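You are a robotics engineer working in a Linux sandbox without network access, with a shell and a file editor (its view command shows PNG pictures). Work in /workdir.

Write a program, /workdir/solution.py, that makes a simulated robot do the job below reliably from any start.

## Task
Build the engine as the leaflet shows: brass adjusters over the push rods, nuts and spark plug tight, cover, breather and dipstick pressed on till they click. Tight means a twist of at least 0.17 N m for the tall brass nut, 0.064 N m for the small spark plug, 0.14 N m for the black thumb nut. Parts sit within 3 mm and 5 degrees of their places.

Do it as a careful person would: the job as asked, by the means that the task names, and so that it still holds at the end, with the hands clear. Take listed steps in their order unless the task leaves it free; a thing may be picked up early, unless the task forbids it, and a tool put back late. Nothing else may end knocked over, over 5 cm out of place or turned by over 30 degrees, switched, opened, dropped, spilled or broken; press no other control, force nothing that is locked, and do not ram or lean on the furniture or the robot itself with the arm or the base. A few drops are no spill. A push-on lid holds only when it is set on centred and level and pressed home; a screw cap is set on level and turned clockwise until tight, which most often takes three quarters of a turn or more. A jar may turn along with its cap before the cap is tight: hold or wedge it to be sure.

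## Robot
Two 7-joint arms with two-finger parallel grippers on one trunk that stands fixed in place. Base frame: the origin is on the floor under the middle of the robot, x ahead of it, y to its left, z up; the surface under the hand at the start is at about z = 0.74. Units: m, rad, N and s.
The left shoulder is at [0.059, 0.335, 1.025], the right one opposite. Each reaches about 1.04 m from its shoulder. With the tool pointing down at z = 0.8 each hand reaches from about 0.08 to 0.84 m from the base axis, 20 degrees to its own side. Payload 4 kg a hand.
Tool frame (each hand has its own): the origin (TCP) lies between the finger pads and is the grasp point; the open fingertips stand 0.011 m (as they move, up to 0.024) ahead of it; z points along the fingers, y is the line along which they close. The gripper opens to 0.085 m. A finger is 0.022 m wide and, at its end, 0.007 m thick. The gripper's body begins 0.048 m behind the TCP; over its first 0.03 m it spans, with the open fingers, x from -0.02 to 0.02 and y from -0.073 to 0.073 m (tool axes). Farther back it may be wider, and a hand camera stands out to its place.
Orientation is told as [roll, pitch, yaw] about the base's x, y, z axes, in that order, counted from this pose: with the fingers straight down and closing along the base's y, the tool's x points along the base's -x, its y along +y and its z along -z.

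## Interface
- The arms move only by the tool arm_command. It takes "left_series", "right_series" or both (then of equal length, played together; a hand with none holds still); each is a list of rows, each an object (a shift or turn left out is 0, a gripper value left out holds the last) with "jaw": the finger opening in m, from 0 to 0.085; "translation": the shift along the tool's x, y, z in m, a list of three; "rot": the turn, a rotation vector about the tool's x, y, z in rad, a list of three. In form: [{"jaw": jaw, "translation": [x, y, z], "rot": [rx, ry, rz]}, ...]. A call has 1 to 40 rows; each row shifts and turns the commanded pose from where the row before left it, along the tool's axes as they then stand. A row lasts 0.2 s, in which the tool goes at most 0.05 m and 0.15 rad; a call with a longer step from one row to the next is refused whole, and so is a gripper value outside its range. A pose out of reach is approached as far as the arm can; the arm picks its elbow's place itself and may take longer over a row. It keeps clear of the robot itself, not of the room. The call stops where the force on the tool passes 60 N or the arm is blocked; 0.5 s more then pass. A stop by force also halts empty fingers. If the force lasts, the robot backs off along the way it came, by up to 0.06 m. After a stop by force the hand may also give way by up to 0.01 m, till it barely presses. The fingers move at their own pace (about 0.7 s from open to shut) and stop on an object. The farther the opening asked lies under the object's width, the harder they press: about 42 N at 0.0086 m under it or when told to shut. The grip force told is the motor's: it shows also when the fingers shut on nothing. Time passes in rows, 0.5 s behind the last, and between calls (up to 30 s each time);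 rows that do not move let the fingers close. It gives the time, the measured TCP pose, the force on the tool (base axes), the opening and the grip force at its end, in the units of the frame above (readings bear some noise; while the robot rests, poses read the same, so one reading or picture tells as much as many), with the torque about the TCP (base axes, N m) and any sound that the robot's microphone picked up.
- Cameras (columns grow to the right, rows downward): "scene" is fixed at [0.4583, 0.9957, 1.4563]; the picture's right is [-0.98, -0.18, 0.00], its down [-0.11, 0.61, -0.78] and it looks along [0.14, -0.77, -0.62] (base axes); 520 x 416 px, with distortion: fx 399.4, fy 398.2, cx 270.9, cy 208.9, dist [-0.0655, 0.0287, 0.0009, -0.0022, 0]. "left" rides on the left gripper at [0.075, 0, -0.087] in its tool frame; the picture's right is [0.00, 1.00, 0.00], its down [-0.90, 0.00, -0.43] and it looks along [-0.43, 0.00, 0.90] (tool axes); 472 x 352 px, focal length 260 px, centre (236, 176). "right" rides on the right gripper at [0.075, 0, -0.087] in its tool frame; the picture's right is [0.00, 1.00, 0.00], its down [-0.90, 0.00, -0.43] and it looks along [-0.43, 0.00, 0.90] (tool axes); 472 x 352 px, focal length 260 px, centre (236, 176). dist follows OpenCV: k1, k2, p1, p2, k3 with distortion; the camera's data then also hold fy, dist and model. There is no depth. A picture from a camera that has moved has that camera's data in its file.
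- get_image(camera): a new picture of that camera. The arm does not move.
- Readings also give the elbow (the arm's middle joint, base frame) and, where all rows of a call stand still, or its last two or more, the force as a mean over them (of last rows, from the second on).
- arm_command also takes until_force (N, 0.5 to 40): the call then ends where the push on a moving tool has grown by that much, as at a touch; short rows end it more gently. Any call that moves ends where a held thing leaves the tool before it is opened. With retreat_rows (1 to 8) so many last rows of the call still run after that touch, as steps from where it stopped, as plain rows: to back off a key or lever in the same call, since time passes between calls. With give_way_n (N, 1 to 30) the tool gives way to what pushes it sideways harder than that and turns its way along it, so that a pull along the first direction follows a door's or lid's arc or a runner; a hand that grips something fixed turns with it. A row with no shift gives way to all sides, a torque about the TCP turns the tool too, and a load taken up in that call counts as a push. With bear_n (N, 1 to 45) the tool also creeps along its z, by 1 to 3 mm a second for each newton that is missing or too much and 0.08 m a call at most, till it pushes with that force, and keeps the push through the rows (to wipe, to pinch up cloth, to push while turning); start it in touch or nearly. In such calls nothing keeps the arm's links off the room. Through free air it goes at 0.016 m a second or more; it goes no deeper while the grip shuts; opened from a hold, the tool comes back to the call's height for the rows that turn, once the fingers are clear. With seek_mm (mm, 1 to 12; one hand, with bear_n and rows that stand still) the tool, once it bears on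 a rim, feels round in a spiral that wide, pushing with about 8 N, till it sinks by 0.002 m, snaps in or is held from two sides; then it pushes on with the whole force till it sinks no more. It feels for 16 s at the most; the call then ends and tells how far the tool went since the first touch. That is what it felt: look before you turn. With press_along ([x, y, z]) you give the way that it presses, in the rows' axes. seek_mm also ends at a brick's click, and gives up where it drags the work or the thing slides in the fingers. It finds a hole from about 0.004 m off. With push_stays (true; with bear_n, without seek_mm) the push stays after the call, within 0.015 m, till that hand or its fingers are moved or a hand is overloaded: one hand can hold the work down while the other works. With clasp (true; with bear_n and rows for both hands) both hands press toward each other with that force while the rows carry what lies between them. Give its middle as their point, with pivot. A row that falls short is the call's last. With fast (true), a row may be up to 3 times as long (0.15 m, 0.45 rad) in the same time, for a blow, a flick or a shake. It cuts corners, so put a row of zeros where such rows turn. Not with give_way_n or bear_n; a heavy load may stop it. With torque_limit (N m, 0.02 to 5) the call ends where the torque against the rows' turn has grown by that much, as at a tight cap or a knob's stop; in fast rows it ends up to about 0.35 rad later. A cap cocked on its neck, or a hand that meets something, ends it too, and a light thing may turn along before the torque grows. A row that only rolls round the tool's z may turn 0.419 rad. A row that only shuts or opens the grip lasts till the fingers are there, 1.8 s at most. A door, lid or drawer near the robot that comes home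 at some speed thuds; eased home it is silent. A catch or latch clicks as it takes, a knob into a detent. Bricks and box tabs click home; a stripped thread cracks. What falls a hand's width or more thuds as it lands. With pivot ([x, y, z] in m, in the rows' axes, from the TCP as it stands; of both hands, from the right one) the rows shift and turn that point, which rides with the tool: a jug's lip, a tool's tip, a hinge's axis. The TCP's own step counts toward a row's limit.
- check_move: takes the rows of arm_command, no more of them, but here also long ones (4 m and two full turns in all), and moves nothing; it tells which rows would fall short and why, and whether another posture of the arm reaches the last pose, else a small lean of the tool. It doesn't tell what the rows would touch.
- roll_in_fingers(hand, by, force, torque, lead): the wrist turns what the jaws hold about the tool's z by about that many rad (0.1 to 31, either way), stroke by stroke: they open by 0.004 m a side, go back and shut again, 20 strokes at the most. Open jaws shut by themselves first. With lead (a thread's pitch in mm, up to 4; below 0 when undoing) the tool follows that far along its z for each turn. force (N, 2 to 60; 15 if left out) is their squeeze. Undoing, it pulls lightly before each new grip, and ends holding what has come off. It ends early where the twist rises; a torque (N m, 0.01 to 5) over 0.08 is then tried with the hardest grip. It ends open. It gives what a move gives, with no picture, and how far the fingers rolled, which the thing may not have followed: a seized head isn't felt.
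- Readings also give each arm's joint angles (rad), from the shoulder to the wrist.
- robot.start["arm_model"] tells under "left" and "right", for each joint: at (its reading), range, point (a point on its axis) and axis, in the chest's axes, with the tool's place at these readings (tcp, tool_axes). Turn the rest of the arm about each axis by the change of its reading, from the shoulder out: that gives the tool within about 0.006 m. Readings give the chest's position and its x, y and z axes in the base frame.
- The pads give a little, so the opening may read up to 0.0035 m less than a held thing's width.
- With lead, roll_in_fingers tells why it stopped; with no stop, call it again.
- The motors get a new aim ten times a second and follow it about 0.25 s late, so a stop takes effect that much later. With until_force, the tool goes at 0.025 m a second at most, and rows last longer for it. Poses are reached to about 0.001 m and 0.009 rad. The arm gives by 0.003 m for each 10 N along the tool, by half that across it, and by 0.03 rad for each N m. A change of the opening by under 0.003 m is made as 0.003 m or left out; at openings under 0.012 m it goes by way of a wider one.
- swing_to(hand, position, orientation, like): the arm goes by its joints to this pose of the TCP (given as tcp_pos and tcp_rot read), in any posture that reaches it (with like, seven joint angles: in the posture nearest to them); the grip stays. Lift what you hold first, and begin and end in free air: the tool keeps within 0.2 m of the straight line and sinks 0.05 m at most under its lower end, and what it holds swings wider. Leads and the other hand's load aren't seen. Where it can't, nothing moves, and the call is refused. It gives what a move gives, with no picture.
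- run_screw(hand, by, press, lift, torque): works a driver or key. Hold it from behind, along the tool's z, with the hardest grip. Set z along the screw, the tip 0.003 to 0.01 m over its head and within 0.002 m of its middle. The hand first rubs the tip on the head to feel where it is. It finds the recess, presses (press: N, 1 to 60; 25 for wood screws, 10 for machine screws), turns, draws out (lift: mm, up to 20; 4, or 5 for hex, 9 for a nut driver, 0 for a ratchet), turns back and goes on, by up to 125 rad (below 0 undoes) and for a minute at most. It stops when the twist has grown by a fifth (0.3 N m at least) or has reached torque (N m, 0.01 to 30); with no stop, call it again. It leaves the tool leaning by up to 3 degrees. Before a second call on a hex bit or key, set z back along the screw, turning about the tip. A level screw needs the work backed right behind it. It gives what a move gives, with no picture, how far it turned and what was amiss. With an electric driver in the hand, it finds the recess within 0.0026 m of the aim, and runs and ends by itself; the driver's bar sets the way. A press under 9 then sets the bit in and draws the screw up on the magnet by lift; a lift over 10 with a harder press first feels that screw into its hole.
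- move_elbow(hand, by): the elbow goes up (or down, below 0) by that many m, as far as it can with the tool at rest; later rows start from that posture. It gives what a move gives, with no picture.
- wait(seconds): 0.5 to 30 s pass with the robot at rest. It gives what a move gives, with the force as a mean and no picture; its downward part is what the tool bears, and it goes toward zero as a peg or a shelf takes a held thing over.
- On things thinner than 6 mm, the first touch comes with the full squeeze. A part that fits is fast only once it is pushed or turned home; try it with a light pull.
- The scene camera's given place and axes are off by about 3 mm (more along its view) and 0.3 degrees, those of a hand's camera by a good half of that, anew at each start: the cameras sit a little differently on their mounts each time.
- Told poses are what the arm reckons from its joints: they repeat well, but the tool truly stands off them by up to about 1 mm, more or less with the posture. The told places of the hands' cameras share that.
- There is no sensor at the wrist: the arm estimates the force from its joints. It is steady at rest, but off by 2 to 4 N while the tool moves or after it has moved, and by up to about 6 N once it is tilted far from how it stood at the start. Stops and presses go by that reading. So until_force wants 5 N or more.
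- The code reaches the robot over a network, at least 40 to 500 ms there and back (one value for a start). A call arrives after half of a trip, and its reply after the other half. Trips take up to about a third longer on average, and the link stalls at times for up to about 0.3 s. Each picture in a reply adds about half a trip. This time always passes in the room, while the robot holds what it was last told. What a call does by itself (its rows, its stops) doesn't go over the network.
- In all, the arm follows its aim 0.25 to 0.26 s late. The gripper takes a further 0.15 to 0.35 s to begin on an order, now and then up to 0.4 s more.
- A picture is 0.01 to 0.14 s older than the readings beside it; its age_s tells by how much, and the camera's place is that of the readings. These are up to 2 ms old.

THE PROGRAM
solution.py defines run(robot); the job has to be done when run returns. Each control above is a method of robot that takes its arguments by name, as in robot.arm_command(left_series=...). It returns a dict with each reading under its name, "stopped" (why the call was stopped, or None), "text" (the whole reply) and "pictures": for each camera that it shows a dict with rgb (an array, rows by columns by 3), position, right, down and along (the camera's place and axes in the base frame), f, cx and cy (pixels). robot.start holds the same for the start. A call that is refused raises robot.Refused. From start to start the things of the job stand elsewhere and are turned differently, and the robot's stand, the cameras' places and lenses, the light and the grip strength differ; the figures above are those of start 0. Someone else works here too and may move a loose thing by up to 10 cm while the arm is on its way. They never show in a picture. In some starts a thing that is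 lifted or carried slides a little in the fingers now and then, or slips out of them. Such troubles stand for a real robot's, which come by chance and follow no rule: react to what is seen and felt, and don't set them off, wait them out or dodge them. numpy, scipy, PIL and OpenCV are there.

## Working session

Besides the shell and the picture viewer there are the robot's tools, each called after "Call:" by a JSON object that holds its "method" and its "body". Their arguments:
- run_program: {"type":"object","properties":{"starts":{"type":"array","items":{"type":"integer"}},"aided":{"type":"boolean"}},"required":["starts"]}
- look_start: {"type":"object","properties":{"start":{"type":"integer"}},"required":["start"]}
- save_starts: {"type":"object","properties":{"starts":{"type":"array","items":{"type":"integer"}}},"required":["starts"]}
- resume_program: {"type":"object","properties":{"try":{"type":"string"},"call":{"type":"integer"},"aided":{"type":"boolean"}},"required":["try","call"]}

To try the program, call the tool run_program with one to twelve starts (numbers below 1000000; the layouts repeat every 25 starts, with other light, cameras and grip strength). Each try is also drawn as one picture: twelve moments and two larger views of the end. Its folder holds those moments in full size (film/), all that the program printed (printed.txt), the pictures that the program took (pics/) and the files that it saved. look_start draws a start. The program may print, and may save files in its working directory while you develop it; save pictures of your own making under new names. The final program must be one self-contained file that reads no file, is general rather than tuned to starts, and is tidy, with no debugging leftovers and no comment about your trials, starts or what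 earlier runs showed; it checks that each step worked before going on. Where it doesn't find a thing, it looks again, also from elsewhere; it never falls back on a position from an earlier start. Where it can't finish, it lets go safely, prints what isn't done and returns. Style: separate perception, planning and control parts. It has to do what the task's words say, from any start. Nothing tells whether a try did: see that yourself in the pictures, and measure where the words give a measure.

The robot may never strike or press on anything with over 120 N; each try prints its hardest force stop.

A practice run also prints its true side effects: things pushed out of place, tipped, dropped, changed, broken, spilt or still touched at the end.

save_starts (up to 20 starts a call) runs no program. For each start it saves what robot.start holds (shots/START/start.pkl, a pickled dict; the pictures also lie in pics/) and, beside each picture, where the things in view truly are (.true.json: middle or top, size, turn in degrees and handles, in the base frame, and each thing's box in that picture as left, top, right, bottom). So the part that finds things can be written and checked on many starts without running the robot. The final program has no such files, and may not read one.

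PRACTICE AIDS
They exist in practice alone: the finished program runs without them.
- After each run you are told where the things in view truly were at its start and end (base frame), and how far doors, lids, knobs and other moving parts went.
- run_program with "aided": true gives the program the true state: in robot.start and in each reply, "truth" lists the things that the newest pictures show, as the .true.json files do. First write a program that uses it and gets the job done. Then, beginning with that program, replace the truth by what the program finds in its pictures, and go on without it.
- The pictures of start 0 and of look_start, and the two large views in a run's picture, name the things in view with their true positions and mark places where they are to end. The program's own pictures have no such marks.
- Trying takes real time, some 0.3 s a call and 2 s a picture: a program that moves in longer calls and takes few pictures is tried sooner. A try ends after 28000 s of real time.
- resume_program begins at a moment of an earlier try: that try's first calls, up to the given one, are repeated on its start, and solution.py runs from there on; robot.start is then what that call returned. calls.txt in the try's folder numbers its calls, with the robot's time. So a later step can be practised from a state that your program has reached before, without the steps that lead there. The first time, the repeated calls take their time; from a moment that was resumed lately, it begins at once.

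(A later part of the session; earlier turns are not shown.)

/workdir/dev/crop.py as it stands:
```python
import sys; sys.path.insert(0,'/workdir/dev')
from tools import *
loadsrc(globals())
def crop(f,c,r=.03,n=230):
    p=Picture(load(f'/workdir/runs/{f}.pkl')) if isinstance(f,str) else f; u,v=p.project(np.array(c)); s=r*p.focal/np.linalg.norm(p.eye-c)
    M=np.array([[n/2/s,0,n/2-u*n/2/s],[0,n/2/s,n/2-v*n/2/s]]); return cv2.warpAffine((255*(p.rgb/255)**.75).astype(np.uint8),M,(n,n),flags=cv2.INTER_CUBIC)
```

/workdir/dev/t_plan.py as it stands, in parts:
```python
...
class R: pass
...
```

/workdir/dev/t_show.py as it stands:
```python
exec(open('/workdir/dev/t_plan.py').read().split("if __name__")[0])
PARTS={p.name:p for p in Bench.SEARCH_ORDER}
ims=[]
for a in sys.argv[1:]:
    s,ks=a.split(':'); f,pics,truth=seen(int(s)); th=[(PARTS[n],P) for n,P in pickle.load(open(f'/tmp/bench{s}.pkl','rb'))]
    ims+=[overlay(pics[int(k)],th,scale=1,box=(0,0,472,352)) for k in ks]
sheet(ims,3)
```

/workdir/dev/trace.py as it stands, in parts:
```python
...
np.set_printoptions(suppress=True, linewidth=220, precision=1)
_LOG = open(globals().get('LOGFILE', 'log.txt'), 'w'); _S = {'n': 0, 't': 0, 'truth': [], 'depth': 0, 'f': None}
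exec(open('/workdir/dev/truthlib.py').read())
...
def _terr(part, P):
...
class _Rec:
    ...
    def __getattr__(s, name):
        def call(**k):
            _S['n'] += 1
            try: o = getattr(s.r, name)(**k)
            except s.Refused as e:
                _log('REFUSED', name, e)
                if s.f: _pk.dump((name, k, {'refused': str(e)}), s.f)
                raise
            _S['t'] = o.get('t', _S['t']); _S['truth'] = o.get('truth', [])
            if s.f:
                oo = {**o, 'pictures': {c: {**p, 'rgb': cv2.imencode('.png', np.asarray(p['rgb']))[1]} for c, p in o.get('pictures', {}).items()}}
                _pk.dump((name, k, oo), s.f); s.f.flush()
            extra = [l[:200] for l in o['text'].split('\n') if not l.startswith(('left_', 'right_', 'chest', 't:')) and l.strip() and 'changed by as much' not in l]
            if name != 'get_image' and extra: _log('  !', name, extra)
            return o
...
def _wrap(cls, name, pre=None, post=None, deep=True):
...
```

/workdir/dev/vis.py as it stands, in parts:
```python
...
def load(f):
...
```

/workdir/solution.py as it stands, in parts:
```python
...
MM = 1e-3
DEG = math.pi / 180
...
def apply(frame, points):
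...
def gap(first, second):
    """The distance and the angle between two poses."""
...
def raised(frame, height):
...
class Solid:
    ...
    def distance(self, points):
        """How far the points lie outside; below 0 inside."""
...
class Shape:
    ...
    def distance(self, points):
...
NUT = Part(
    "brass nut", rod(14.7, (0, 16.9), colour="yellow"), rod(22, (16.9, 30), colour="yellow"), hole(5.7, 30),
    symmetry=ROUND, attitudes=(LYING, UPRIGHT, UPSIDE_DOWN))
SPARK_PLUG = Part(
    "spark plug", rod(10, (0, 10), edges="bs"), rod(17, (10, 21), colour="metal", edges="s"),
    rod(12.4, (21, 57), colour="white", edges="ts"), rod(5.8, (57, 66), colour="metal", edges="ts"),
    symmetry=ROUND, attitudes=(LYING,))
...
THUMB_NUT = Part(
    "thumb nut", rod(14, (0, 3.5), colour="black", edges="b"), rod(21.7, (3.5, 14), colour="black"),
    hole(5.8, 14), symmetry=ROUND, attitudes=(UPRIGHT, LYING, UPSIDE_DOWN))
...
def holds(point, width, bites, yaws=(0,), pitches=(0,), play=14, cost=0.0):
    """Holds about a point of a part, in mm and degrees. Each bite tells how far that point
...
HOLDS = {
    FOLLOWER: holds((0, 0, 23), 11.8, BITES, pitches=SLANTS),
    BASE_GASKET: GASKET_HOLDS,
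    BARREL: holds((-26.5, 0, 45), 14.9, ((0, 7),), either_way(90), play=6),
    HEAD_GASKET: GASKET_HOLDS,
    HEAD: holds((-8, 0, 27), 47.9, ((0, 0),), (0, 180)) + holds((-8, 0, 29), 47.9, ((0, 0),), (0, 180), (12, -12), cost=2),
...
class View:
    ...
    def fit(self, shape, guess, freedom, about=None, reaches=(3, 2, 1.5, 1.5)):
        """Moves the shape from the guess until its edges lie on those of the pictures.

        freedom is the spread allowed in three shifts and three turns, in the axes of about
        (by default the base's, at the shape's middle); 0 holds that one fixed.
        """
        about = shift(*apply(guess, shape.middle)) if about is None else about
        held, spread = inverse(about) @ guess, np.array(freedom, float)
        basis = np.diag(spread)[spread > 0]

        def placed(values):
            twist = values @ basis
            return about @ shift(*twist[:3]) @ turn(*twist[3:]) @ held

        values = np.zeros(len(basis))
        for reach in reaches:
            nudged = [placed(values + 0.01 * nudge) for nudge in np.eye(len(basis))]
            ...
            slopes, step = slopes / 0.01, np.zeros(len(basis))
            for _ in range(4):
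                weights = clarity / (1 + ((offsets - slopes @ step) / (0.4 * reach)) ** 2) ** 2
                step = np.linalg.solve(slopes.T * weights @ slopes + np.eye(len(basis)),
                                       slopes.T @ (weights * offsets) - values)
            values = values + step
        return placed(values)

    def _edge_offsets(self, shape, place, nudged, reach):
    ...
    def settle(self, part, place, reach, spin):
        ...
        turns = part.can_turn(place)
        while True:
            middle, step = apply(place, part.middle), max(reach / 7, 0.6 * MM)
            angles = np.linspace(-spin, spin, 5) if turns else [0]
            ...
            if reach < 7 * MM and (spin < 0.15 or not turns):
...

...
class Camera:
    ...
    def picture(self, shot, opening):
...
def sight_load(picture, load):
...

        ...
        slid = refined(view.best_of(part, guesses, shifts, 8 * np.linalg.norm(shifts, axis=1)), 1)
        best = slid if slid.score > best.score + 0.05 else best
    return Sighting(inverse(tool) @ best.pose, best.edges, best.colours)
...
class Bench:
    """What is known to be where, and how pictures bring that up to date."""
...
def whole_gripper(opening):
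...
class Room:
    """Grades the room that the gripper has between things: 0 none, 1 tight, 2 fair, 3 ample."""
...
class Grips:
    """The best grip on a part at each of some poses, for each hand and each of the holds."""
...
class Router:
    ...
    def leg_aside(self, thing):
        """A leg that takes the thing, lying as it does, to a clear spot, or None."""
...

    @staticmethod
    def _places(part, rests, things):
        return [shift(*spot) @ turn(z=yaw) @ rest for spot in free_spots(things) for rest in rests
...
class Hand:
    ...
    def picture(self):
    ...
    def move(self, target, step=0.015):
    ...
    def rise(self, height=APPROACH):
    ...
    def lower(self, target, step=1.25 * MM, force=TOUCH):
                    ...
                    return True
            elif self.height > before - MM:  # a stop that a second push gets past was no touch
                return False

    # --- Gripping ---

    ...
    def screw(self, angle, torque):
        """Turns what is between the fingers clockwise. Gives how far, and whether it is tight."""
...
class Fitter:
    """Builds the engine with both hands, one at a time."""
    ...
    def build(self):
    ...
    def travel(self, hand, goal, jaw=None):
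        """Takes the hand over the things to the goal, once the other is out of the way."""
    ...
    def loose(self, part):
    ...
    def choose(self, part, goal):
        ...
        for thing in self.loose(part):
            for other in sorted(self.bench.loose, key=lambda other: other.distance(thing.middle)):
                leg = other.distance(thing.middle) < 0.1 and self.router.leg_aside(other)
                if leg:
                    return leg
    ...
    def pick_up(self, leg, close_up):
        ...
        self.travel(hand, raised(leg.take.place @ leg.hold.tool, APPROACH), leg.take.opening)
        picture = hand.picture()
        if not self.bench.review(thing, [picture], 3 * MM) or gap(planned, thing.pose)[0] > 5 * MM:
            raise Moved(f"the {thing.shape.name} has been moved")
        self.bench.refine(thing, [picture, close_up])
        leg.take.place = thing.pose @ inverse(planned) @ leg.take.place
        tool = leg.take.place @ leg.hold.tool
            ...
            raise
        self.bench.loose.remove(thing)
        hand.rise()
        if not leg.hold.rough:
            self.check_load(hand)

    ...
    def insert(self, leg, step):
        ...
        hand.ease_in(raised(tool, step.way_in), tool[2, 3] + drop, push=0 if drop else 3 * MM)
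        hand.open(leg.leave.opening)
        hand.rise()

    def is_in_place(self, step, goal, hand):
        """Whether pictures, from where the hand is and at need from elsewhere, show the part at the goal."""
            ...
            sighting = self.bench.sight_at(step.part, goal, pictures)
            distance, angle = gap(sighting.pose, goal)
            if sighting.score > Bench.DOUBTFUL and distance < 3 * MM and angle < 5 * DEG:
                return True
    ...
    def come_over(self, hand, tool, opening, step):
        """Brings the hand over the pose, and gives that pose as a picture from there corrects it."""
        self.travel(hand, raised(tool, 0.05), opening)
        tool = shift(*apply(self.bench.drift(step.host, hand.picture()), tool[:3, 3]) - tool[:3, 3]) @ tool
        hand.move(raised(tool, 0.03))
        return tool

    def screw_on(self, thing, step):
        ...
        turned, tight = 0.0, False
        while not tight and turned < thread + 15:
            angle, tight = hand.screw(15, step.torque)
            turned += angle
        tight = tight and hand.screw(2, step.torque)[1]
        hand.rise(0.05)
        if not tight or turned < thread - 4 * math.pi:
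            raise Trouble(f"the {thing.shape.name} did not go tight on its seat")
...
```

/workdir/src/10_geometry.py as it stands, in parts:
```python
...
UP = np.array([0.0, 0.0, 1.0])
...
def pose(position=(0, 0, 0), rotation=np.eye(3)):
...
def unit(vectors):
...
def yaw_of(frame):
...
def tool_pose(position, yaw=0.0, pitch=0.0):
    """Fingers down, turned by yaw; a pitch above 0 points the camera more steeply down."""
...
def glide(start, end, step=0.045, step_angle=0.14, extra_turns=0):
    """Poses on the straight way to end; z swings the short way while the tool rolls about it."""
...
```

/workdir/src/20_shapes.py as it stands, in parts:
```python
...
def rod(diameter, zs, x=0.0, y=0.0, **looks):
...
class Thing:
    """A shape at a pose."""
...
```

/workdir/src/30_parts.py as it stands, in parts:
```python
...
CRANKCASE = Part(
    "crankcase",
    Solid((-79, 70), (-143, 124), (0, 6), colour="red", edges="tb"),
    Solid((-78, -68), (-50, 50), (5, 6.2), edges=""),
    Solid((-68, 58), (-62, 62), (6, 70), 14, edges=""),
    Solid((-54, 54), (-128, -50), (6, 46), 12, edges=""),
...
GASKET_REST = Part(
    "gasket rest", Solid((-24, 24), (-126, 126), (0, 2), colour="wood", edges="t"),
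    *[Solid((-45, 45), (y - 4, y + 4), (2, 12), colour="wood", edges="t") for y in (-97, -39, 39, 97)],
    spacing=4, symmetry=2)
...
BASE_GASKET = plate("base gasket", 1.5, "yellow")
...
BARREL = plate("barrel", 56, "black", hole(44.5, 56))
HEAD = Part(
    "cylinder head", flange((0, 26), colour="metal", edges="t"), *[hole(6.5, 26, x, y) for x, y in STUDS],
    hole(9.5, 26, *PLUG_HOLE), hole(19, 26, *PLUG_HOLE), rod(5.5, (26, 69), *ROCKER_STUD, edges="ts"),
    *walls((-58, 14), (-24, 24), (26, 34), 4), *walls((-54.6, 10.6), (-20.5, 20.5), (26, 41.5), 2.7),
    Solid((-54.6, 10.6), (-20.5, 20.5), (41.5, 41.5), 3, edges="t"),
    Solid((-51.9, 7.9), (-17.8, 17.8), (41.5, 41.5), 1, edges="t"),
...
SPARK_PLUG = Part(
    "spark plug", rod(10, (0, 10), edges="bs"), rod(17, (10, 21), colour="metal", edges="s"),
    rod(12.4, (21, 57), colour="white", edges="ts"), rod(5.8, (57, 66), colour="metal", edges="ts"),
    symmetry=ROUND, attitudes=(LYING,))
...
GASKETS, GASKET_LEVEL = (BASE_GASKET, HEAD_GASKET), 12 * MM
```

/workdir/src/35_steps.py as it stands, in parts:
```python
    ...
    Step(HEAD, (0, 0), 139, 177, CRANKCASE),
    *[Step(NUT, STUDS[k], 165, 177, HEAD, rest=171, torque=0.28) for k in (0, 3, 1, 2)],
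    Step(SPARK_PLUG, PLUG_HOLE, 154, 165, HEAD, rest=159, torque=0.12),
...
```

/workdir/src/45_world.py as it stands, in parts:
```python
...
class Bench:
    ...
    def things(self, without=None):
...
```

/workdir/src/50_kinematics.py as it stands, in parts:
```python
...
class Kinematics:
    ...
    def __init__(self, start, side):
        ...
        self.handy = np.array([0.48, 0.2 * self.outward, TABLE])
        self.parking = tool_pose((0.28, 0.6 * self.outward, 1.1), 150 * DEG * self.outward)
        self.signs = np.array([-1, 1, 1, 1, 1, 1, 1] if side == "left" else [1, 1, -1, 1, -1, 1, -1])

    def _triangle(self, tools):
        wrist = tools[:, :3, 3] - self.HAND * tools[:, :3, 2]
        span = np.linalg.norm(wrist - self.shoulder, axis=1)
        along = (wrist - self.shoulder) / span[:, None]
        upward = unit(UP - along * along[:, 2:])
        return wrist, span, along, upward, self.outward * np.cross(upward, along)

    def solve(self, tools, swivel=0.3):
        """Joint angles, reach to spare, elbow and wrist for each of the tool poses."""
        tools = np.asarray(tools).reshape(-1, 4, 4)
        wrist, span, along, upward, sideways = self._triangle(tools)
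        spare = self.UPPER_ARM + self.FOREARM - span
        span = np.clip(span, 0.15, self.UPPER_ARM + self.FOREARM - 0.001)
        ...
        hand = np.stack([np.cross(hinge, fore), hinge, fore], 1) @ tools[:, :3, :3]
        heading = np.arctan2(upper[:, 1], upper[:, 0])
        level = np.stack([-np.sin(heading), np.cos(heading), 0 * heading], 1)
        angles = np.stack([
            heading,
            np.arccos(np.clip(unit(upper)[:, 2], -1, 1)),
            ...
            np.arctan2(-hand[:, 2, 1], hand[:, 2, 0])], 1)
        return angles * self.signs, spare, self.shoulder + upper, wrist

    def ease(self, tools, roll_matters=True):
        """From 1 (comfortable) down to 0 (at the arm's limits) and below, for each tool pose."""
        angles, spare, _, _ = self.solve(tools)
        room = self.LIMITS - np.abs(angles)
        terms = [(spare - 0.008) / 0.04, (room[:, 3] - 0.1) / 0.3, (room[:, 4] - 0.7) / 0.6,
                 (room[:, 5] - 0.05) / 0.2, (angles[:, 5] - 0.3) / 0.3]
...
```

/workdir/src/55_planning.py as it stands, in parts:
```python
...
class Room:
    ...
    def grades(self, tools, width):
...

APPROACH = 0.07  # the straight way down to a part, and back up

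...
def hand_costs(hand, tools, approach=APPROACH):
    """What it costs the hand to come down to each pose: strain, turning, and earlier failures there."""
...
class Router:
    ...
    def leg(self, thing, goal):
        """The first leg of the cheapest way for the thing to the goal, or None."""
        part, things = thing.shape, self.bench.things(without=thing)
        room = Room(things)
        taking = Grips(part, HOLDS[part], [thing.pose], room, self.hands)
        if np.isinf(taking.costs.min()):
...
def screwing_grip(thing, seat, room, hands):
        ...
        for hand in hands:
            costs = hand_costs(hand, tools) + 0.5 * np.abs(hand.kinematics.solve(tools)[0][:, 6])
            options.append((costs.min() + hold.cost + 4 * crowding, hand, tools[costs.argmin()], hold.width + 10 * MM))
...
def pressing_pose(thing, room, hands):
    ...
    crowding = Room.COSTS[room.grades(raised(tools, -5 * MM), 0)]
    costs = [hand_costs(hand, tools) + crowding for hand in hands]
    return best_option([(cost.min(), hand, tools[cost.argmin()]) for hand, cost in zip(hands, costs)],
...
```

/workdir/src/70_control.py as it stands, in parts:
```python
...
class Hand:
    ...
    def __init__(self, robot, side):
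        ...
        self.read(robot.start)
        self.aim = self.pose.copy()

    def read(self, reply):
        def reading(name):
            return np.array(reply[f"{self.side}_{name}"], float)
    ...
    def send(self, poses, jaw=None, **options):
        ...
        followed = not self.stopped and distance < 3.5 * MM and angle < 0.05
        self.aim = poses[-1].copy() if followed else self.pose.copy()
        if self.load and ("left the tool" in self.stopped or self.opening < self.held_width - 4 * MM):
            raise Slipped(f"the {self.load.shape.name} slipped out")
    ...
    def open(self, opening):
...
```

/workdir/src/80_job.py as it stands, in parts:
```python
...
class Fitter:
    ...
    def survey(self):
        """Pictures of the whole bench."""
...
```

```bash
cd /workdir; python3 - <<'E'
import re
def sub(f,a,b):
    s=open(f).read(); assert s.count(a)==1,(f,a,s.count(a)); open(f,'w').write(s.replace(a,b))
K='src/50_kinematics.py'
sub(K,"tool_pose((0.28, 0.6 * self.outward, 1.1), 150","tool_pose((0.42, 0.68 * self.outward, 1.0), 150")
sub(K,"""        angles, spare, _, _ = self.solve(tools)
        room = self.LIMITS - np.abs(angles)
        terms = [(spare - 0.008) / 0.04,""","""        angles, spare = self.solve(tools)
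        room = self.LIMITS - np.abs(angles)
        lean = angles[:, 1] * np.cos(angles[:, 2])  # at 0 the shoulder may turn over
        terms = [spare / 0.05, (lean - 0.1) / 0.2,""")
sub(K,"return angles * self.signs, spare, self.shoulder + upper, wrist","return angles * self.signs, spare")
sub(K,'"""Joint angles, reach to spare, elbow and wrist for each of the tool poses."""','"""The joint angles and the reach to spare for each of the tool poses."""')
sub(K,"""    def _triangle(self, tools):
        wrist = tools[:, :3, 3] - self.HAND * tools[:, :3, 2]
        span = np.linalg.norm(wrist - self.shoulder, axis=1)
        along = (wrist - self.shoulder) / span[:, None]
        upward = unit(UP - along * along[:, 2:])
        return wrist, span, along, upward, self.outward * np.cross(upward, along)

""","")
sub(K,"""        wrist, span, along, upward, sideways = self._triangle(tools)
""","""        to_wrist = tools[:, :3, 3] - self.HAND * tools[:, :3, 2] - self.shoulder
        span, along = np.linalg.norm(to_wrist, axis=1), unit(to_wrist)
        upward = unit(UP - along * along[:, 2:])
        sideways = self.outward * np.cross(upward, along)
""")
sub(K,"""        heading = np.arctan2(upper[:, 1], upper[:, 0])
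        level = np.stack([-np.sin(heading), np.cos(heading), 0 * heading], 1)
        angles = np.stack([
            heading,""","""        level = unit(np.cross(UP, upper))
        angles = np.stack([
            np.arctan2(upper[:, 1], upper[:, 0]),""")
P='src/55_planning.py'
sub(P,"APPROACH = 0.07  # the straight way down to a part, and back up","APPROACH, SHORT_APPROACH = 0.07, 0.035  # the straight way down to a part, and back up")
sub(P,"costs = hand_costs(hand, tools) + 0.5 * np.abs(","costs = hand_costs(hand, tools, SHORT_APPROACH) + 0.5 * np.abs(")
sub(P,"costs = [hand_costs(hand, tools) + crowding for","costs = [hand_costs(hand, tools, SHORT_APPROACH) + crowding for")
C='src/70_control.py'
sub(C,"""        self.aim = poses[-1].copy() if followed else self.pose.copy()
""","""        self.aim = self.pose.copy()
        if followed:  # the arm lands with some scatter, so its readings count only in part
            self.aim = glide(poses[-1], self.pose, distance / 1.5 + 1e-9, math.inf)[0]
""")
S='src/35_steps.py'
sub(S,"165, 177, HEAD, rest=171","165, 177, CRANKCASE, rest=171")
sub('src/30_parts.py','''rod(17, (10, 21), colour="metal", edges="s"),
    rod(12.4, (21, 57), colour="white", edges="ts")''','''rod(17, (10, 21), colour="metal", edges="ts"),
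    rod(12.4, (21, 57), colour="white", edges="ts")''')
E
cat dev/t_route.py | head -3; python3 dev/t_route.py 102 104 | fold -w 220
```

```text
exec(open('/workdir/dev/t_plan.py').read().split("if __name__")[0])
PARTS={p.name:p for p in Bench.SEARCH_ORDER}
def desc(T): return '%d/%d'%(heading(T)/DEG,np.degrees(np.arctan2(-T[2,0],-T[2,2]))*-1)
102 11s foll:r(-59/29>-164/29 c2.0 p14,9) foll:l(135/29>-149/29 c5.1 p14,5) gask:l(-87/0>-89/0 c0.6 p6,6) barr:l(88/0>-89/0 c0.6 p6,6) gask:l(87/0>90/0 c0.9 p6,6) head:l(172/0>-179/0 c0.9 p14,14) nut:l(-2/-45>75/45 c3.2 
p14,14) sl150/0 z17 nut:l(5/-45>-119/45 c3.8 p14,14) sr-135/0 z17 nut:r(135/-30>-74/59 c4.0 p14,14) sl150/0 z17 nut:r(152/0>0/0 c6.2 p14,14)l(0/-45>75/45 c3.2 p14,14) sl150/0 z17 plug:r(120/14>-149/14 c0.8 p14,14) sl150/
0 z41 rod:r(-119/14>150/14 c1.4 p14,9) rod:r(-119/14>-134/14 c1.4 p14,9) rock:r(-141/-14>0/-14 c2.5 p14,9) nut:r(-45/14>-89/14 c0.5 p14,14) sl135/0 z3 cove:r(161/45>-60/45 c7.5 p12,12)l(29/14>-179/14 c0.6 p14,14) pl14/0 
dips:r(123/-30>-59/59 c4.3 p14,14) pl29/0 brea:r(-75/14>-74/14 c0.5 p14,14) pr135/0
104 11s foll:r(-30/29>-179/29 c1.9 p14,9) foll:l(90/14>75/14 c4.3 p14,5) gask:!barrell(27/0>0/0 c0.4 p6,6)NONE barr:l(0/0>90/0 c0.4 p6,6) gask:l(87/0>90/0 c0.9 p6,6) head:l(147/0>-179/0 c0.8 p14,14) nut:l(41/-45>75/45 c4
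.0 p9,14) sl150/0 z17 nut:r(61/-45>-74/45 c3.8 p14,14) sl150/0 z17 nut:r(130/-30>-89/59 c4.0 p14,14) sl150/0 z17 nut:r(-126/-30>165/59 c4.5 p14,14) sl150/0 z17 plug:l(134/29>75/29 c1.3 p14,14) sl150/0 z41 rod:r(-105/29>-
179/29 c2.1 p14,9) rod:r(-120/14>-119/14 c1.4 p14,9) rock:l(128/14>-179/14 c2.1 p14,9) nut:l(0/0>30/0 c0.3 p14,14) sl150/0 z3 cove:l(105/14>-179/14 c0.8 p14,14) pl14/0 dips:r(-131/60>15/-29 c4.2 p14,9) pl29/0 brea:r(-150
/14>-89/14 c0.7 p14,14) pl135/0
```

```bash
cd /workdir; cat > dev/ed.py <<'E'
import glob
def sub(n,a,b):
    f,=glob.glob(f'/workdir/src/{n}_*.py'); s=open(f).read(); assert s.count(a)==1,(f,a,s.count(a)); open(f,'w').write(s.replace(a,b))
def between(n,a,b,new):
    """replaces from the start of a up to (not including) b"""
    f,=glob.glob(f'/workdir/src/{n}_*.py'); s=open(f).read(); assert s.count(a)==1,(f,a,s.count(a)); i=s.index(a); j=s.index(b,i+len(a)) if b else len(s); open(f,'w').write(s[:i]+new+s[j:])
E
python3 - <<'E'
exec(open('/workdir/dev/ed.py').read())
sub(55,'''    @staticmethod
    def _places(''','''    def obstacles(self, thing):
        """The loose things that keep the gripper from its best grip on the thing, the worst first."""
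        grips = Grips(thing.shape, HOLDS[thing.shape], [thing.pose], Room(self.bench.fixed), self.hands)
        _, hand, hold = np.unravel_index((grips.costs + grips.hold_costs).argmin(), grips.costs.shape)
        grip = grips.grip(0, hand, hold)
        gripper = apply(grip.place @ grips.holds[hold].tool, whole_gripper(grip.opening))
        gaps = {other: other.distance(gripper).min() for other in self.bench.loose if other is not thing}
        return sorted((other for other in gaps if gaps[other] < 0.015), key=gaps.get)

    @staticmethod
    def _places(''')
sub(80,'''            for other in sorted(self.bench.loose, key=lambda other: other.distance(thing.middle)):
                leg = other.distance(thing.middle) < 0.1 and self.router.leg_aside(other)
''','''            for other in (thing, *self.router.obstacles(thing)):
                leg = self.router.leg_aside(other)
''')
sub(80,'''        self.travel(hand, raised(tool, 0.05), opening)''','''        self.travel(hand, raised(tool, SHORT_APPROACH), opening)''')
sub(80,'''        hand.move(raised(tool, 0.03))
        return tool''','''        hand.move(raised(tool, SHORT_APPROACH - 5 * MM))
        return tool''')
sub(80,'''        while not tight and turned < thread + 15:
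            angle, tight = hand.screw(15, step.torque)
            turned += angle
        tight = tight and hand.screw(2, step.torque)[1]
        hand.rise(0.05)
''','''        for _ in range(4):
            if not tight:
                angle, tight = hand.screw(15, step.torque)
                turned += angle
        tight = tight and hand.screw(2, step.torque)[1]
        hand.rise(SHORT_APPROACH)
''')
sub(80,'''            distance, angle = gap(sighting.pose, goal)
            if sighting.score > Bench.DOUBTFUL and distance < 3 * MM and angle < 5 * DEG:''','''            distance, angle = gap(sighting.pose, goal)
            if sighting.score > 0.5 and distance < 4.5 * MM and angle < 5 * DEG:''')
sub(80,'''        hand.open(leg.leave.opening)
        hand.rise()

    def is_in''','''        hand.picture()
        hand.open(leg.leave.opening)
        hand.rise()

    def is_in''')
sub(80,'''        self.bench.loose.remove(thing)
        hand.rise()
''','''        self.bench.loose.remove(thing)
        hand.picture()
        hand.rise()
''')
sub(40,"best = slid if slid.score > best.score + 0.05 else best","best = slid if slid.score > best.score + 0.15 else best")
sub(70,'''        while True:
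            poses, before''','''        for _ in range(12):
            poses, before''')
sub(70,'''  # a stop that a second push gets past was no touch
                return False
''','''  # a stop that a second push gets past was no touch
                break
        return False
''')
E
python3 - <<'E'
f='/workdir/dev/trace.py'; s=open(f).read()
s=s.replace("""            _S['n'] += 1
""","""            _S['n'] += 1
            if not globals().get('REPLAY') and (_S['n'] > 1600 or _tm.time() - _S['t0'] > globals().get('LIMIT', 3300)): raise RuntimeError('dev cap reached')
""")
s=s.replace("'f': None}","'f': None, 't0': _tm.time()}")
s=s.replace("and 'changed by as much' not in l]","and 'changed by as much' not in l and 'joints allow' not in l]\n            for side in ('left', 'right'):\n                if o.get(side + '_joint angles', [0, 1])[1] < .08 and side + '_series' in k: extra.append('%s q2 %.2f' % (side, o[side + '_joint angles'][1]))")
open(f,'w').write(s)
E
cat >> dev/hooks.py <<'E'
def _pic(r, _, h):
    if h.load: 
        e = _terr(h.load.shape, r.gripper.pose @ h.load.pose)
        return e and 'held w%.1f %s' % (h.opening * 1e3, e)
_wrap(Hand, 'picture', None, _pic)
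if globals().get('FAST'):
    _so = Fitter.screw_on
    Fitter.screw_on = lambda f, thing, step: _so(f, thing, step) if thing.shape is THUMB_NUT else None
    _fa = Fitter.fasten
    def _fasten(f, thing, step):
        P = thing.pose; _fa(f, thing, step)
        if thing.shape in (NUT, SPARK_PLUG): thing.pose = P
    Fitter.fasten = _fasten
E
cat > dev/build.sh <<'E'
#!/bin/bash
# build.sh final | build.sh "FAST=1;LIMIT=1800;RESUME='...'"
cd /workdir; cat src/*.py > solution.py
if [ "$1" != final ]; then echo "$1" >> solution.py; cat dev/trace.py >> solution.py; fi
python3 -c "import ast;ast.parse(open('solution.py').read())"
python3 -m pyflakes solution.py 2>/dev/null | head
true
E
dev/build.sh "FAST=1;LIMIT=1500"; python3 dev/t_route.py 104 | cut -c1-300
```

```text
104 11s foll:r(-30/29>-179/29 c1.9 p14,9) foll:l(90/14>75/14 c4.3 p14,5) gask:!barrell(27/0>0/0 c0.4 p6,6)NONE barr:l(0/0>90/0 c0.4 p6,6) gask:l(87/0>90/0 c0.9 p6,6) head:l(147/0>-179/0 c0.8 p14,14) nut:l(41/-45>75/45 c4.0 p9,14) sl150/0 z17 nut:r(61/-45>-74/45 c3.8 p14,14) sl150/0 z17 nut:r(130/-30
```

```bash
cd /workdir; cat > /tmp/a.py <<'E'
exec(open('/workdir/dev/t_plan.py').read().split("if __name__")[0])
PARTS={p.name:p for p in Bench.SEARCH_ORDER}
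s=104
r=R(); r.start=survey(s)[0]; f=Fitter(r); B=f.bench
for n,P in pickle.load(open(f'/tmp/bench{s}.pkl','rb')): (B.fixed if PARTS[n] in B.FIXTURES else B.loose).append(Thing(PARTS[n],P))
t=f.loose(BASE_GASKET)[0]
print([(o.shape.name,o.middle) for o in f.router.obstacles(t)])
l=f.router.leg_aside(f.loose(BARREL)[0]); print(l.leave.resting[:3,3]); l.thing.pose=l.leave.resting
print([(o.shape.name,o.middle) for o in f.router.obstacles(t)])
tools=np.array([t.pose@h.tool for h in HOLDS[BASE_GASKET]])
for o in B.things(t):
    g=Room([o]).grades(tools,.0089)
    if g.min()<3: print(o.shape.name,o.pose[:3,3],yaw_of(o.pose)/DEG,g)
print(t.pose[:3,3])
E
python3 /tmp/a.py; python3 dev/t_show.py 104:67
```

```text
[('barrel', array([0.6 , 0.35, 0.77]))]
[ 0.38 -0.01  0.74]
[]
gasket rest [0.75 0.47 0.74] -178.81440427777628 [0 0 0 0 0 0]
[0.76 0.38 0.75]
```

View /tmp/s.png

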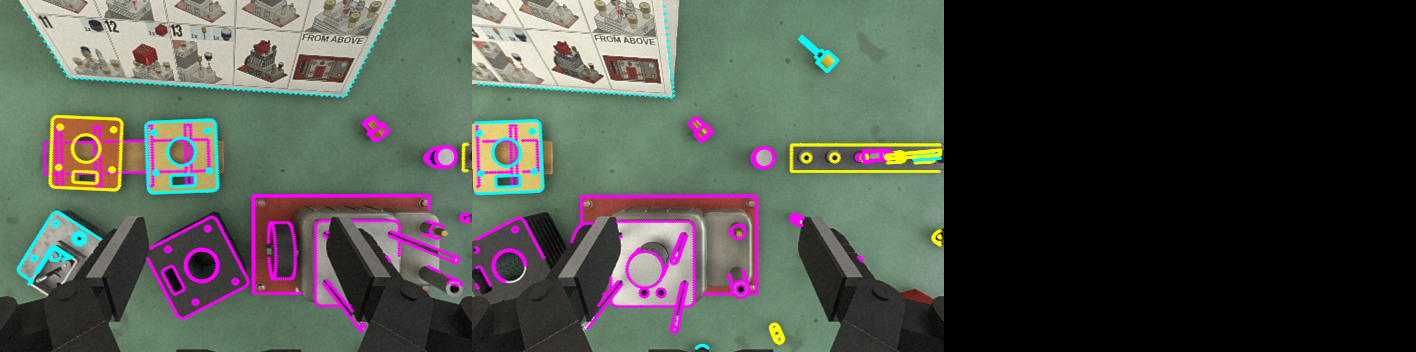

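```bash
cd /workdir; python3 - <<'E'
exec(open('/workdir/dev/ed.py').read())
sub(55,'''        part, things = thing.shape, self.bench.things(without=thing)
        room = Room(things)
''','''        part, things = thing.shape, self.bench.things(without=thing)
        room = Room([other for other in things if part not in GASKETS or other.shape is not GASKET_REST])
''')
E
dev/build.sh "FAST=1;LIMIT=1500"; python3 dev/t_route.py 104 105 108 | cut -c1-200
```

```text
104 10s foll:r(-30/29>-179/29 c1.9 p14,9) foll:l(90/14>75/14 c4.3 p14,5) gask:l(-87/0>-89/0 c1.3 p6,6) barr:l(27/0>90/0 c0.7 p6,6) gask:l(87/0>90/0 c0.6 p6,6) head:l(147/0>-179/0 c0.8 p14,14) nut:l(41
105 10s foll:r(-105/29>-179/29 c2.1 p14,9) foll:r(-15/0>-74/0 c2.9 p14,5) gask:!barrell(-88/0>0/0 c0.3 p6,6)l(92/0>90/0 c0.6 p6,6) barr:l(0/0>90/0 c0.4 p6,6) gask:l(81/0>90/0 c0.6 p6,6) head:l(-126/0>
108 15s foll:r(-90/29>-165/29 c2.0 p14,9) foll:l(105/14>74/14 c4.3 p14,5) gask:!barrell(-74/0>0/0 c0.3 p6,6)l(-88/0>-90/0 c0.6 p6,6) barr:l(0/0>-90/0 c0.4 p6,6) gask:l(88/0>89/0 c0.6 p6,6) head:l(39/0
```

Call:
{"method": "run_program", "body": {"starts": [0,102,104,106], "aided": true}}

```text
start 0: the program ran to its end; ended at 1180 s after 503 calls; force stops 0; side effects: te rod is still touched; picture: runs/035_start0/film.png
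truly, at the start (base frame, m): cam follower middle [0.645, -0.145, 0.754], turned 8.0 degrees; push rod middle [0.7, -0.241, 0.791], turned -90.0 degrees; push rod middle [0.7, -0.283, 0.791], turned -90.0 degrees; yellow base gasket middle [0.696, 0.338, 0.753], turned -87.0 degrees; cylinder barrel middle [0.387, 0.252, 0.768], turned 81.0 degrees; copper head gasket middle [0.702, 0.474, 0.753], turned -94.0 degrees; finned cylinder head middle [0.385, 0.512, 0.774], turned 133.0 degrees; rocker assembly middle [0.574, -0.331, 0.756], turned -54.0 degrees; tall brass nut middle [0.588, -0.218, 0.751], turned 94.0 degrees; tall brass nut middle [0.744, -0.042, 0.751], turned -145.0 degrees; tall brass nut middle [0.636, -0.405, 0.751], turned -138.0 degrees; tall brass nut middle [0.738, 0.092, 0.751], turned -175.0 degrees; small spark plug middle [0.7, -0.199, 0.78], turned -90.0 degrees; black thumb nut middle [0.715, 0.002, 0.747], turned -7.0 degrees; red rocker cover middle [0.836, -0.054, 0.762], turned 60.0 degrees; blue breather middle [0.414, -0.179, 0.754], turned -19.0 degrees
truly, at the end (base frame, m): push rod middle [0.7, -0.241, 0.791], turned -90.0 degrees; push rod middle [0.552, 0.11, 0.967], turned -146.0 degrees; yellow base gasket middle [0.563, 0.1, 0.821], turned -90.0 degrees; cylinder barrel middle [0.563, 0.1, 0.849], turned -90.0 degrees; copper head gasket middle [0.563, 0.101, 0.878], turned -90.0 degrees; finned cylinder head middle [0.564, 0.1, 0.913], turned -90.0 degrees; rocker assembly middle [0.574, -0.331, 0.756], turned -54.0 degrees; tall brass nut middle [0.6, 0.14, 0.926], turned 45.0 degrees; tall brass nut middle [0.6, 0.06, 0.926], turned -75.0 degrees; tall brass nut middle [0.54, 0.06, 0.926], turned -120.0 degrees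; tall brass nut middle [0.54, 0.14, 0.926], turned 90.0 degrees; small spark plug middle [0.601, 0.1, 0.932], turned 14.0 degrees; black thumb nut middle [0.715, 0.002, 0.747], turned -7.0 degrees; red rocker cover middle [0.836, -0.054, 0.762], turned 60.0 degrees; blue breather middle [0.414, -0.179, 0.754], turned -19.0 degrees; yellow dipstick middle [0.562, -0.1, 0.749], turned -22.0 degrees
brass nut: the brass nut slipped out
brass nut: the brass nut slipped out
brass nut: the brass nut has been moved
brass nut: the brass nut has been moved
brass nut: the brass nut has been moved
brass nut: the fingers did not close on the brass nut as they should
brass nut: something near the brass nut has been moved
brass nut: the brass nut has been moved
push rod: the push rod finds no way in
(**{f"{self.side}_series": rows}, **options))
              ~~~~~~~~~~~~~~~~~~~~~~^^^^^^^^^^^^^^^^^^^^^^^^^^^^^^^^^^^^^^^^^^^^
  File "solution.py", line 1993, in call
    if not globals().get('REPLAY') and (_S['n'] > 1600 or _tm.time() - _S['t0'] > globals().get('LIMIT', 3300)): raise RuntimeError('dev cap reached')
                                                                                                                 ^^^^^^^^^^^^^^^^^^^^^^^^^^^^^^^^^^^^^
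RuntimeError: dev cap reached

start 102: the program ran to its end; ended at 1099 s after 492 calls; force stops 0; side effects: te rod is still touched; picture: runs/035_start102/film.png
truly, at the start (base frame, m): cam follower middle [0.511, -0.269, 0.754], turned 109.0 degrees; push rod middle [0.75, -0.291, 0.791], turned -90.0 degrees; cam follower middle [0.803, -0.062, 0.754], turned -166.0 degrees; push rod middle [0.75, -0.333, 0.791], turned -90.0 degrees; yellow base gasket middle [0.75, 0.282, 0.753], turned -88.0 degrees; cylinder barrel middle [0.549, 0.309, 0.768], turned 88.0 degrees; copper head gasket middle [0.75, 0.418, 0.753], turned -93.0 degrees; finned cylinder head middle [0.558, 0.472, 0.774], turned -98.0 degrees; rocker assembly middle [0.551, -0.158, 0.756], turned 129.0 degrees; tall brass nut middle [0.545, -0.404, 0.751], turned 136.0 degrees; tall brass nut middle [0.524, -0.062, 0.751], turned 5.0 degrees; tall brass nut middle [0.487, -0.121, 0.751], turned -4.0 degrees; tall brass nut middle [0.683, -0.317, 0.751], turned 153.0 degrees; small spark plug middle [0.75, -0.249, 0.78], turned -90.0 degrees; black thumb nut middle [0.592, -0.302, 0.747], turned 74.0 degrees; red rocker cover middle [0.902, -0.37, 0.762], turned -19.0 degrees
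truly, at the end (base frame, m): push rod middle [0.75, -0.291, 0.791], turned -90.0 degrees; push rod middle [0.404, -0.691, 0.951], turned -100.0 degrees; yellow base gasket middle [0.613, 0.05, 0.821], turned -90.0 degrees; cylinder barrel middle [0.613, 0.05, 0.849], turned -90.0 degrees; copper head gasket middle [0.612, 0.05, 0.878], turned -90.0 degrees; finned cylinder head middle [0.614, 0.05, 0.913], turned -90.0 degrees; rocker assembly middle [0.551, -0.158, 0.756], turned 129.0 degrees; tall brass nut middle [0.59, 0.01, 0.926], turned -105.0 degrees; tall brass nut middle [0.65, 0.01, 0.926], turned -75.0 degrees; tall brass nut middle [0.65, 0.09, 0.926], turned 75.0 degrees; tall brass nut middle [0.59, 0.09, 0.926], turned 105.0 degrees; small spark plug middle [0.651, 0.05, 0.932], turned -28.0 degrees; black thumb nut middle [0.592, -0.302, 0.747], turned 74.0 degrees; red rocker cover middle [0.902, -0.37, 0.762], turned -19.0 degrees; blue breather middle [0.691, -0.146, 0.754], turned -107.0 degrees; yellow dipstick middle [0.443, -0.334, 0.749], turned 125.0 degrees
cam follower: the cam follower finds no way in
push rod: the push rod finds no way in
Stopped: the right arm fell short: out of reach. Not done: push rod, push rod, rocker, thumb nut, rocker cover, dipstick, breather.

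start 104: the program ran to its end; ended at 1107 s after 536 calls; force stops 0; side effects: te rod is still touched; picture: runs/035_start104/film.png
truly, at the start (base frame, m): cam follower middle [0.657, -0.052, 0.754], turned -143.0 degrees; push rod middle [0.75, -0.191, 0.791], turned -90.0 degrees; cam follower middle [0.485, -0.022, 0.754], turned -90.0 degrees; push rod middle [0.75, -0.233, 0.791], turned -90.0 degrees; yellow base gasket middle [0.75, 0.382, 0.753], turned -88.0 degrees; cylinder barrel middle [0.599, 0.353, 0.768], turned -153.0 degrees; copper head gasket middle [0.755, 0.525, 0.753], turned -93.0 degrees; finned cylinder head middle [0.6, 0.548, 0.774], turned -123.0 degrees; rocker assembly middle [0.579, -0.128, 0.756], turned -141.0 degrees; tall brass nut middle [0.792, 0.093, 0.751], turned 41.0 degrees; tall brass nut middle [0.365, -0.12, 0.751], turned 131.0 degrees; tall brass nut middle [0.436, -0.323, 0.751], turned 62.0 degrees; tall brass nut middle [0.623, -0.281, 0.751], turned -129.0 degrees; small spark plug middle [0.75, -0.149, 0.78], turned -90.0 degrees; black thumb nut middle [0.449, 0.09, 0.747], turned -152.0 degrees; red rocker cover middle [0.514, -0.215, 0.762], turned -164.0 degrees
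truly, at the end (base frame, m): push rod middle [0.599, 0.161, 0.967], turned -150.0 degrees; push rod middle [0.74, -0.215, 0.748], turned 115.0 degrees; cylinder barrel middle [0.613, 0.15, 0.849], turned -90.0 degrees; copper head gasket middle [0.612, 0.15, 0.878], turned -90.0 degrees; finned cylinder head middle [0.614, 0.149, 0.913], turned -90.0 degrees; rocker assembly middle [0.579, -0.128, 0.756], turned -141.0 degrees; tall brass nut middle [0.65, 0.19, 0.926], turned 74.0 degrees; tall brass nut middle [0.59, 0.11, 0.926], turned -90.0 degrees; tall brass nut middle [0.65, 0.11, 0.926], turned -105.0 degrees; tall brass nut middle [0.59, 0.19, 0.926], turned 165.0 degrees; small spark plug middle [0.651, 0.149, 0.932], turned -104.0 degrees; blue breather middle [0.748, 0.0, 0.754], turned -125.0 degrees; yellow dipstick middle [0.908, -0.081, 0.749], turned 49.0 degrees
brass nut: the right arm fell short: out of reach
brass nut: the brass nut does not sit in the fingers as it should
brass nut: the brass nut does not sit in the fingers as it should
brass nut: the brass nut does not sit in the fingers as it should
brass nut: the brass nut does not sit in the fingers as it should
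push rod: the push rod finds no way in
push rod: something near the push rod has been moved
push rod: something near the push rod has been moved
(**{f"{self.side}_series": rows}, **options))
              ~~~~~~~~~~~~~~~~~~~~~~^^^^^^^^^^^^^^^^^^^^^^^^^^^^^^^^^^^^^^^^^^^^
  File "solution.py", line 1993, in call
    if not globals().get('REPLAY') and (_S['n'] > 1600 or _tm.time() - _S['t0'] > globals().get('LIMIT', 3300)): raise RuntimeError('dev cap reached')
                                                                                                                 ^^^^^^^^^^^^^^^^^^^^^^^^^^^^^^^^^^^^^
RuntimeError: dev cap reached

start 106: the program ran to its end; ended at 19 s after 3 calls; force stops 0; side effects: none; picture: runs/035_start106/film.png
truly, at the start (base frame, m): cam follower middle [0.322, -0.261, 0.754], turned 35.0 degrees; push rod middle [0.7, -0.291, 0.791], turned -90.0 degrees; cam follower middle [0.616, -0.084, 0.76], turned 108.0 degrees; push rod middle [0.7, -0.333, 0.791], turned -90.0 degrees; yellow base gasket middle [0.697, 0.279, 0.753], turned -90.0 degrees; cylinder barrel middle [0.35, 0.166, 0.768], turned -135.0 degrees; copper head gasket middle [0.7, 0.418, 0.753], turned -93.0 degrees; finned cylinder head middle [0.4, 0.503, 0.774], turned -144.0 degrees; rocker assembly middle [0.526, -0.25, 0.756], turned -96.0 degrees; tall brass nut middle [0.728, -0.006, 0.751], turned 175.0 degrees; tall brass nut middle [0.799, -0.397, 0.751], turned -20.0 degrees; tall brass nut middle [0.662, 0.124, 0.751], turned 7.0 degrees; tall brass nut middle [0.789, -0.117, 0.751], turned -17.0 degrees; small spark plug middle [0.7, -0.249, 0.78], turned -90.0 degrees; black thumb nut middle [0.507, -0.179, 0.747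], turned 175.0 degrees; red rocker cover middle [0.375, -0.116, 0.762], turned 45.0 degrees
truly, at the end (base frame, m): cam follower middle [0.322, -0.261, 0.754], turned 35.0 degrees; push rod middle [0.7, -0.291, 0.791], turned -90.0 degrees; push rod middle [0.7, -0.333, 0.791], turned -90.0 degrees; yellow base gasket middle [0.697, 0.279, 0.753], turned -90.0 degrees; cylinder barrel middle [0.35, 0.166, 0.768], turned -135.0 degrees; copper head gasket middle [0.7, 0.418, 0.753], turned -93.0 degrees; finned cylinder head middle [0.4, 0.503, 0.774], turned -144.0 degrees; rocker assembly middle [0.526, -0.25, 0.756], turned -96.0 degrees; tall brass nut middle [0.728, -0.006, 0.751], turned 175.0 degrees; tall brass nut middle [0.799, -0.397, 0.751], turned -20.0 degrees; tall brass nut middle [0.662, 0.124, 0.751], turned 7.0 degrees; small spark plug middle [0.7, -0.249, 0.78], turned -90.0 degrees; black thumb nut middle [0.507, -0.179, 0.747], turned 175.0 degrees; red rocker cover middle [0.375, -0.116, 0.762], turned 45.0 degrees; yellow dipstick middle [0.814, -0.33, 0.749], turned -125.0 degrees
Stopped: the right arm fell short: out of reach. Not done: cam follower, cam follower, base gasket, barrel, head gasket, cylinder head, brass nut, brass nut, brass nut, brass nut, spark plug, push rod, push rod, rocker, thumb nut, rocker cover, dipstick, breather.
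```

```bash
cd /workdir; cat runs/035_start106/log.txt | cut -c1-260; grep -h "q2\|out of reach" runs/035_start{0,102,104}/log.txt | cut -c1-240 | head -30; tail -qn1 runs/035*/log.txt
```

```text
   0     0  survey 
   2    14     ! arm_command ['right hand out of reach, approached as far as the arm can: row 35 (row 35: joint 1 at its end (1 is at the shoulder); short by 0.004 m and 0.07 rad)', 'right q2 -0.77']
   2    14   TROUBLE in survey Trouble the right arm fell short: out of reach
   3    19   ! arm_command ['right q2 -1.06']
   3    19 END real 11 cpu 0
 491  1092      ! arm_command ['right hand out of reach, approached as far as the arm can: row 6 (row 6: joint 7 at its end (1 is at the shoulder); short by 0.005 m and 0.105 rad)']
 491  1092    TROUBLE in set_down Trouble the right arm fell short: out of reach
 203   468    ! arm_command ['right hand out of reach, approached as far as the arm can: row 26 (row 26: joint 6, 7 at its end (1 is at the shoulder); short by 0.01 m and 0.07 rad)']
 504  1180 END real 1503 cpu 135
 492  1099 END real 1466 cpu 72
 537  1107 END real 1504 cpu 85
   3    19 END real 11 cpu 0
```

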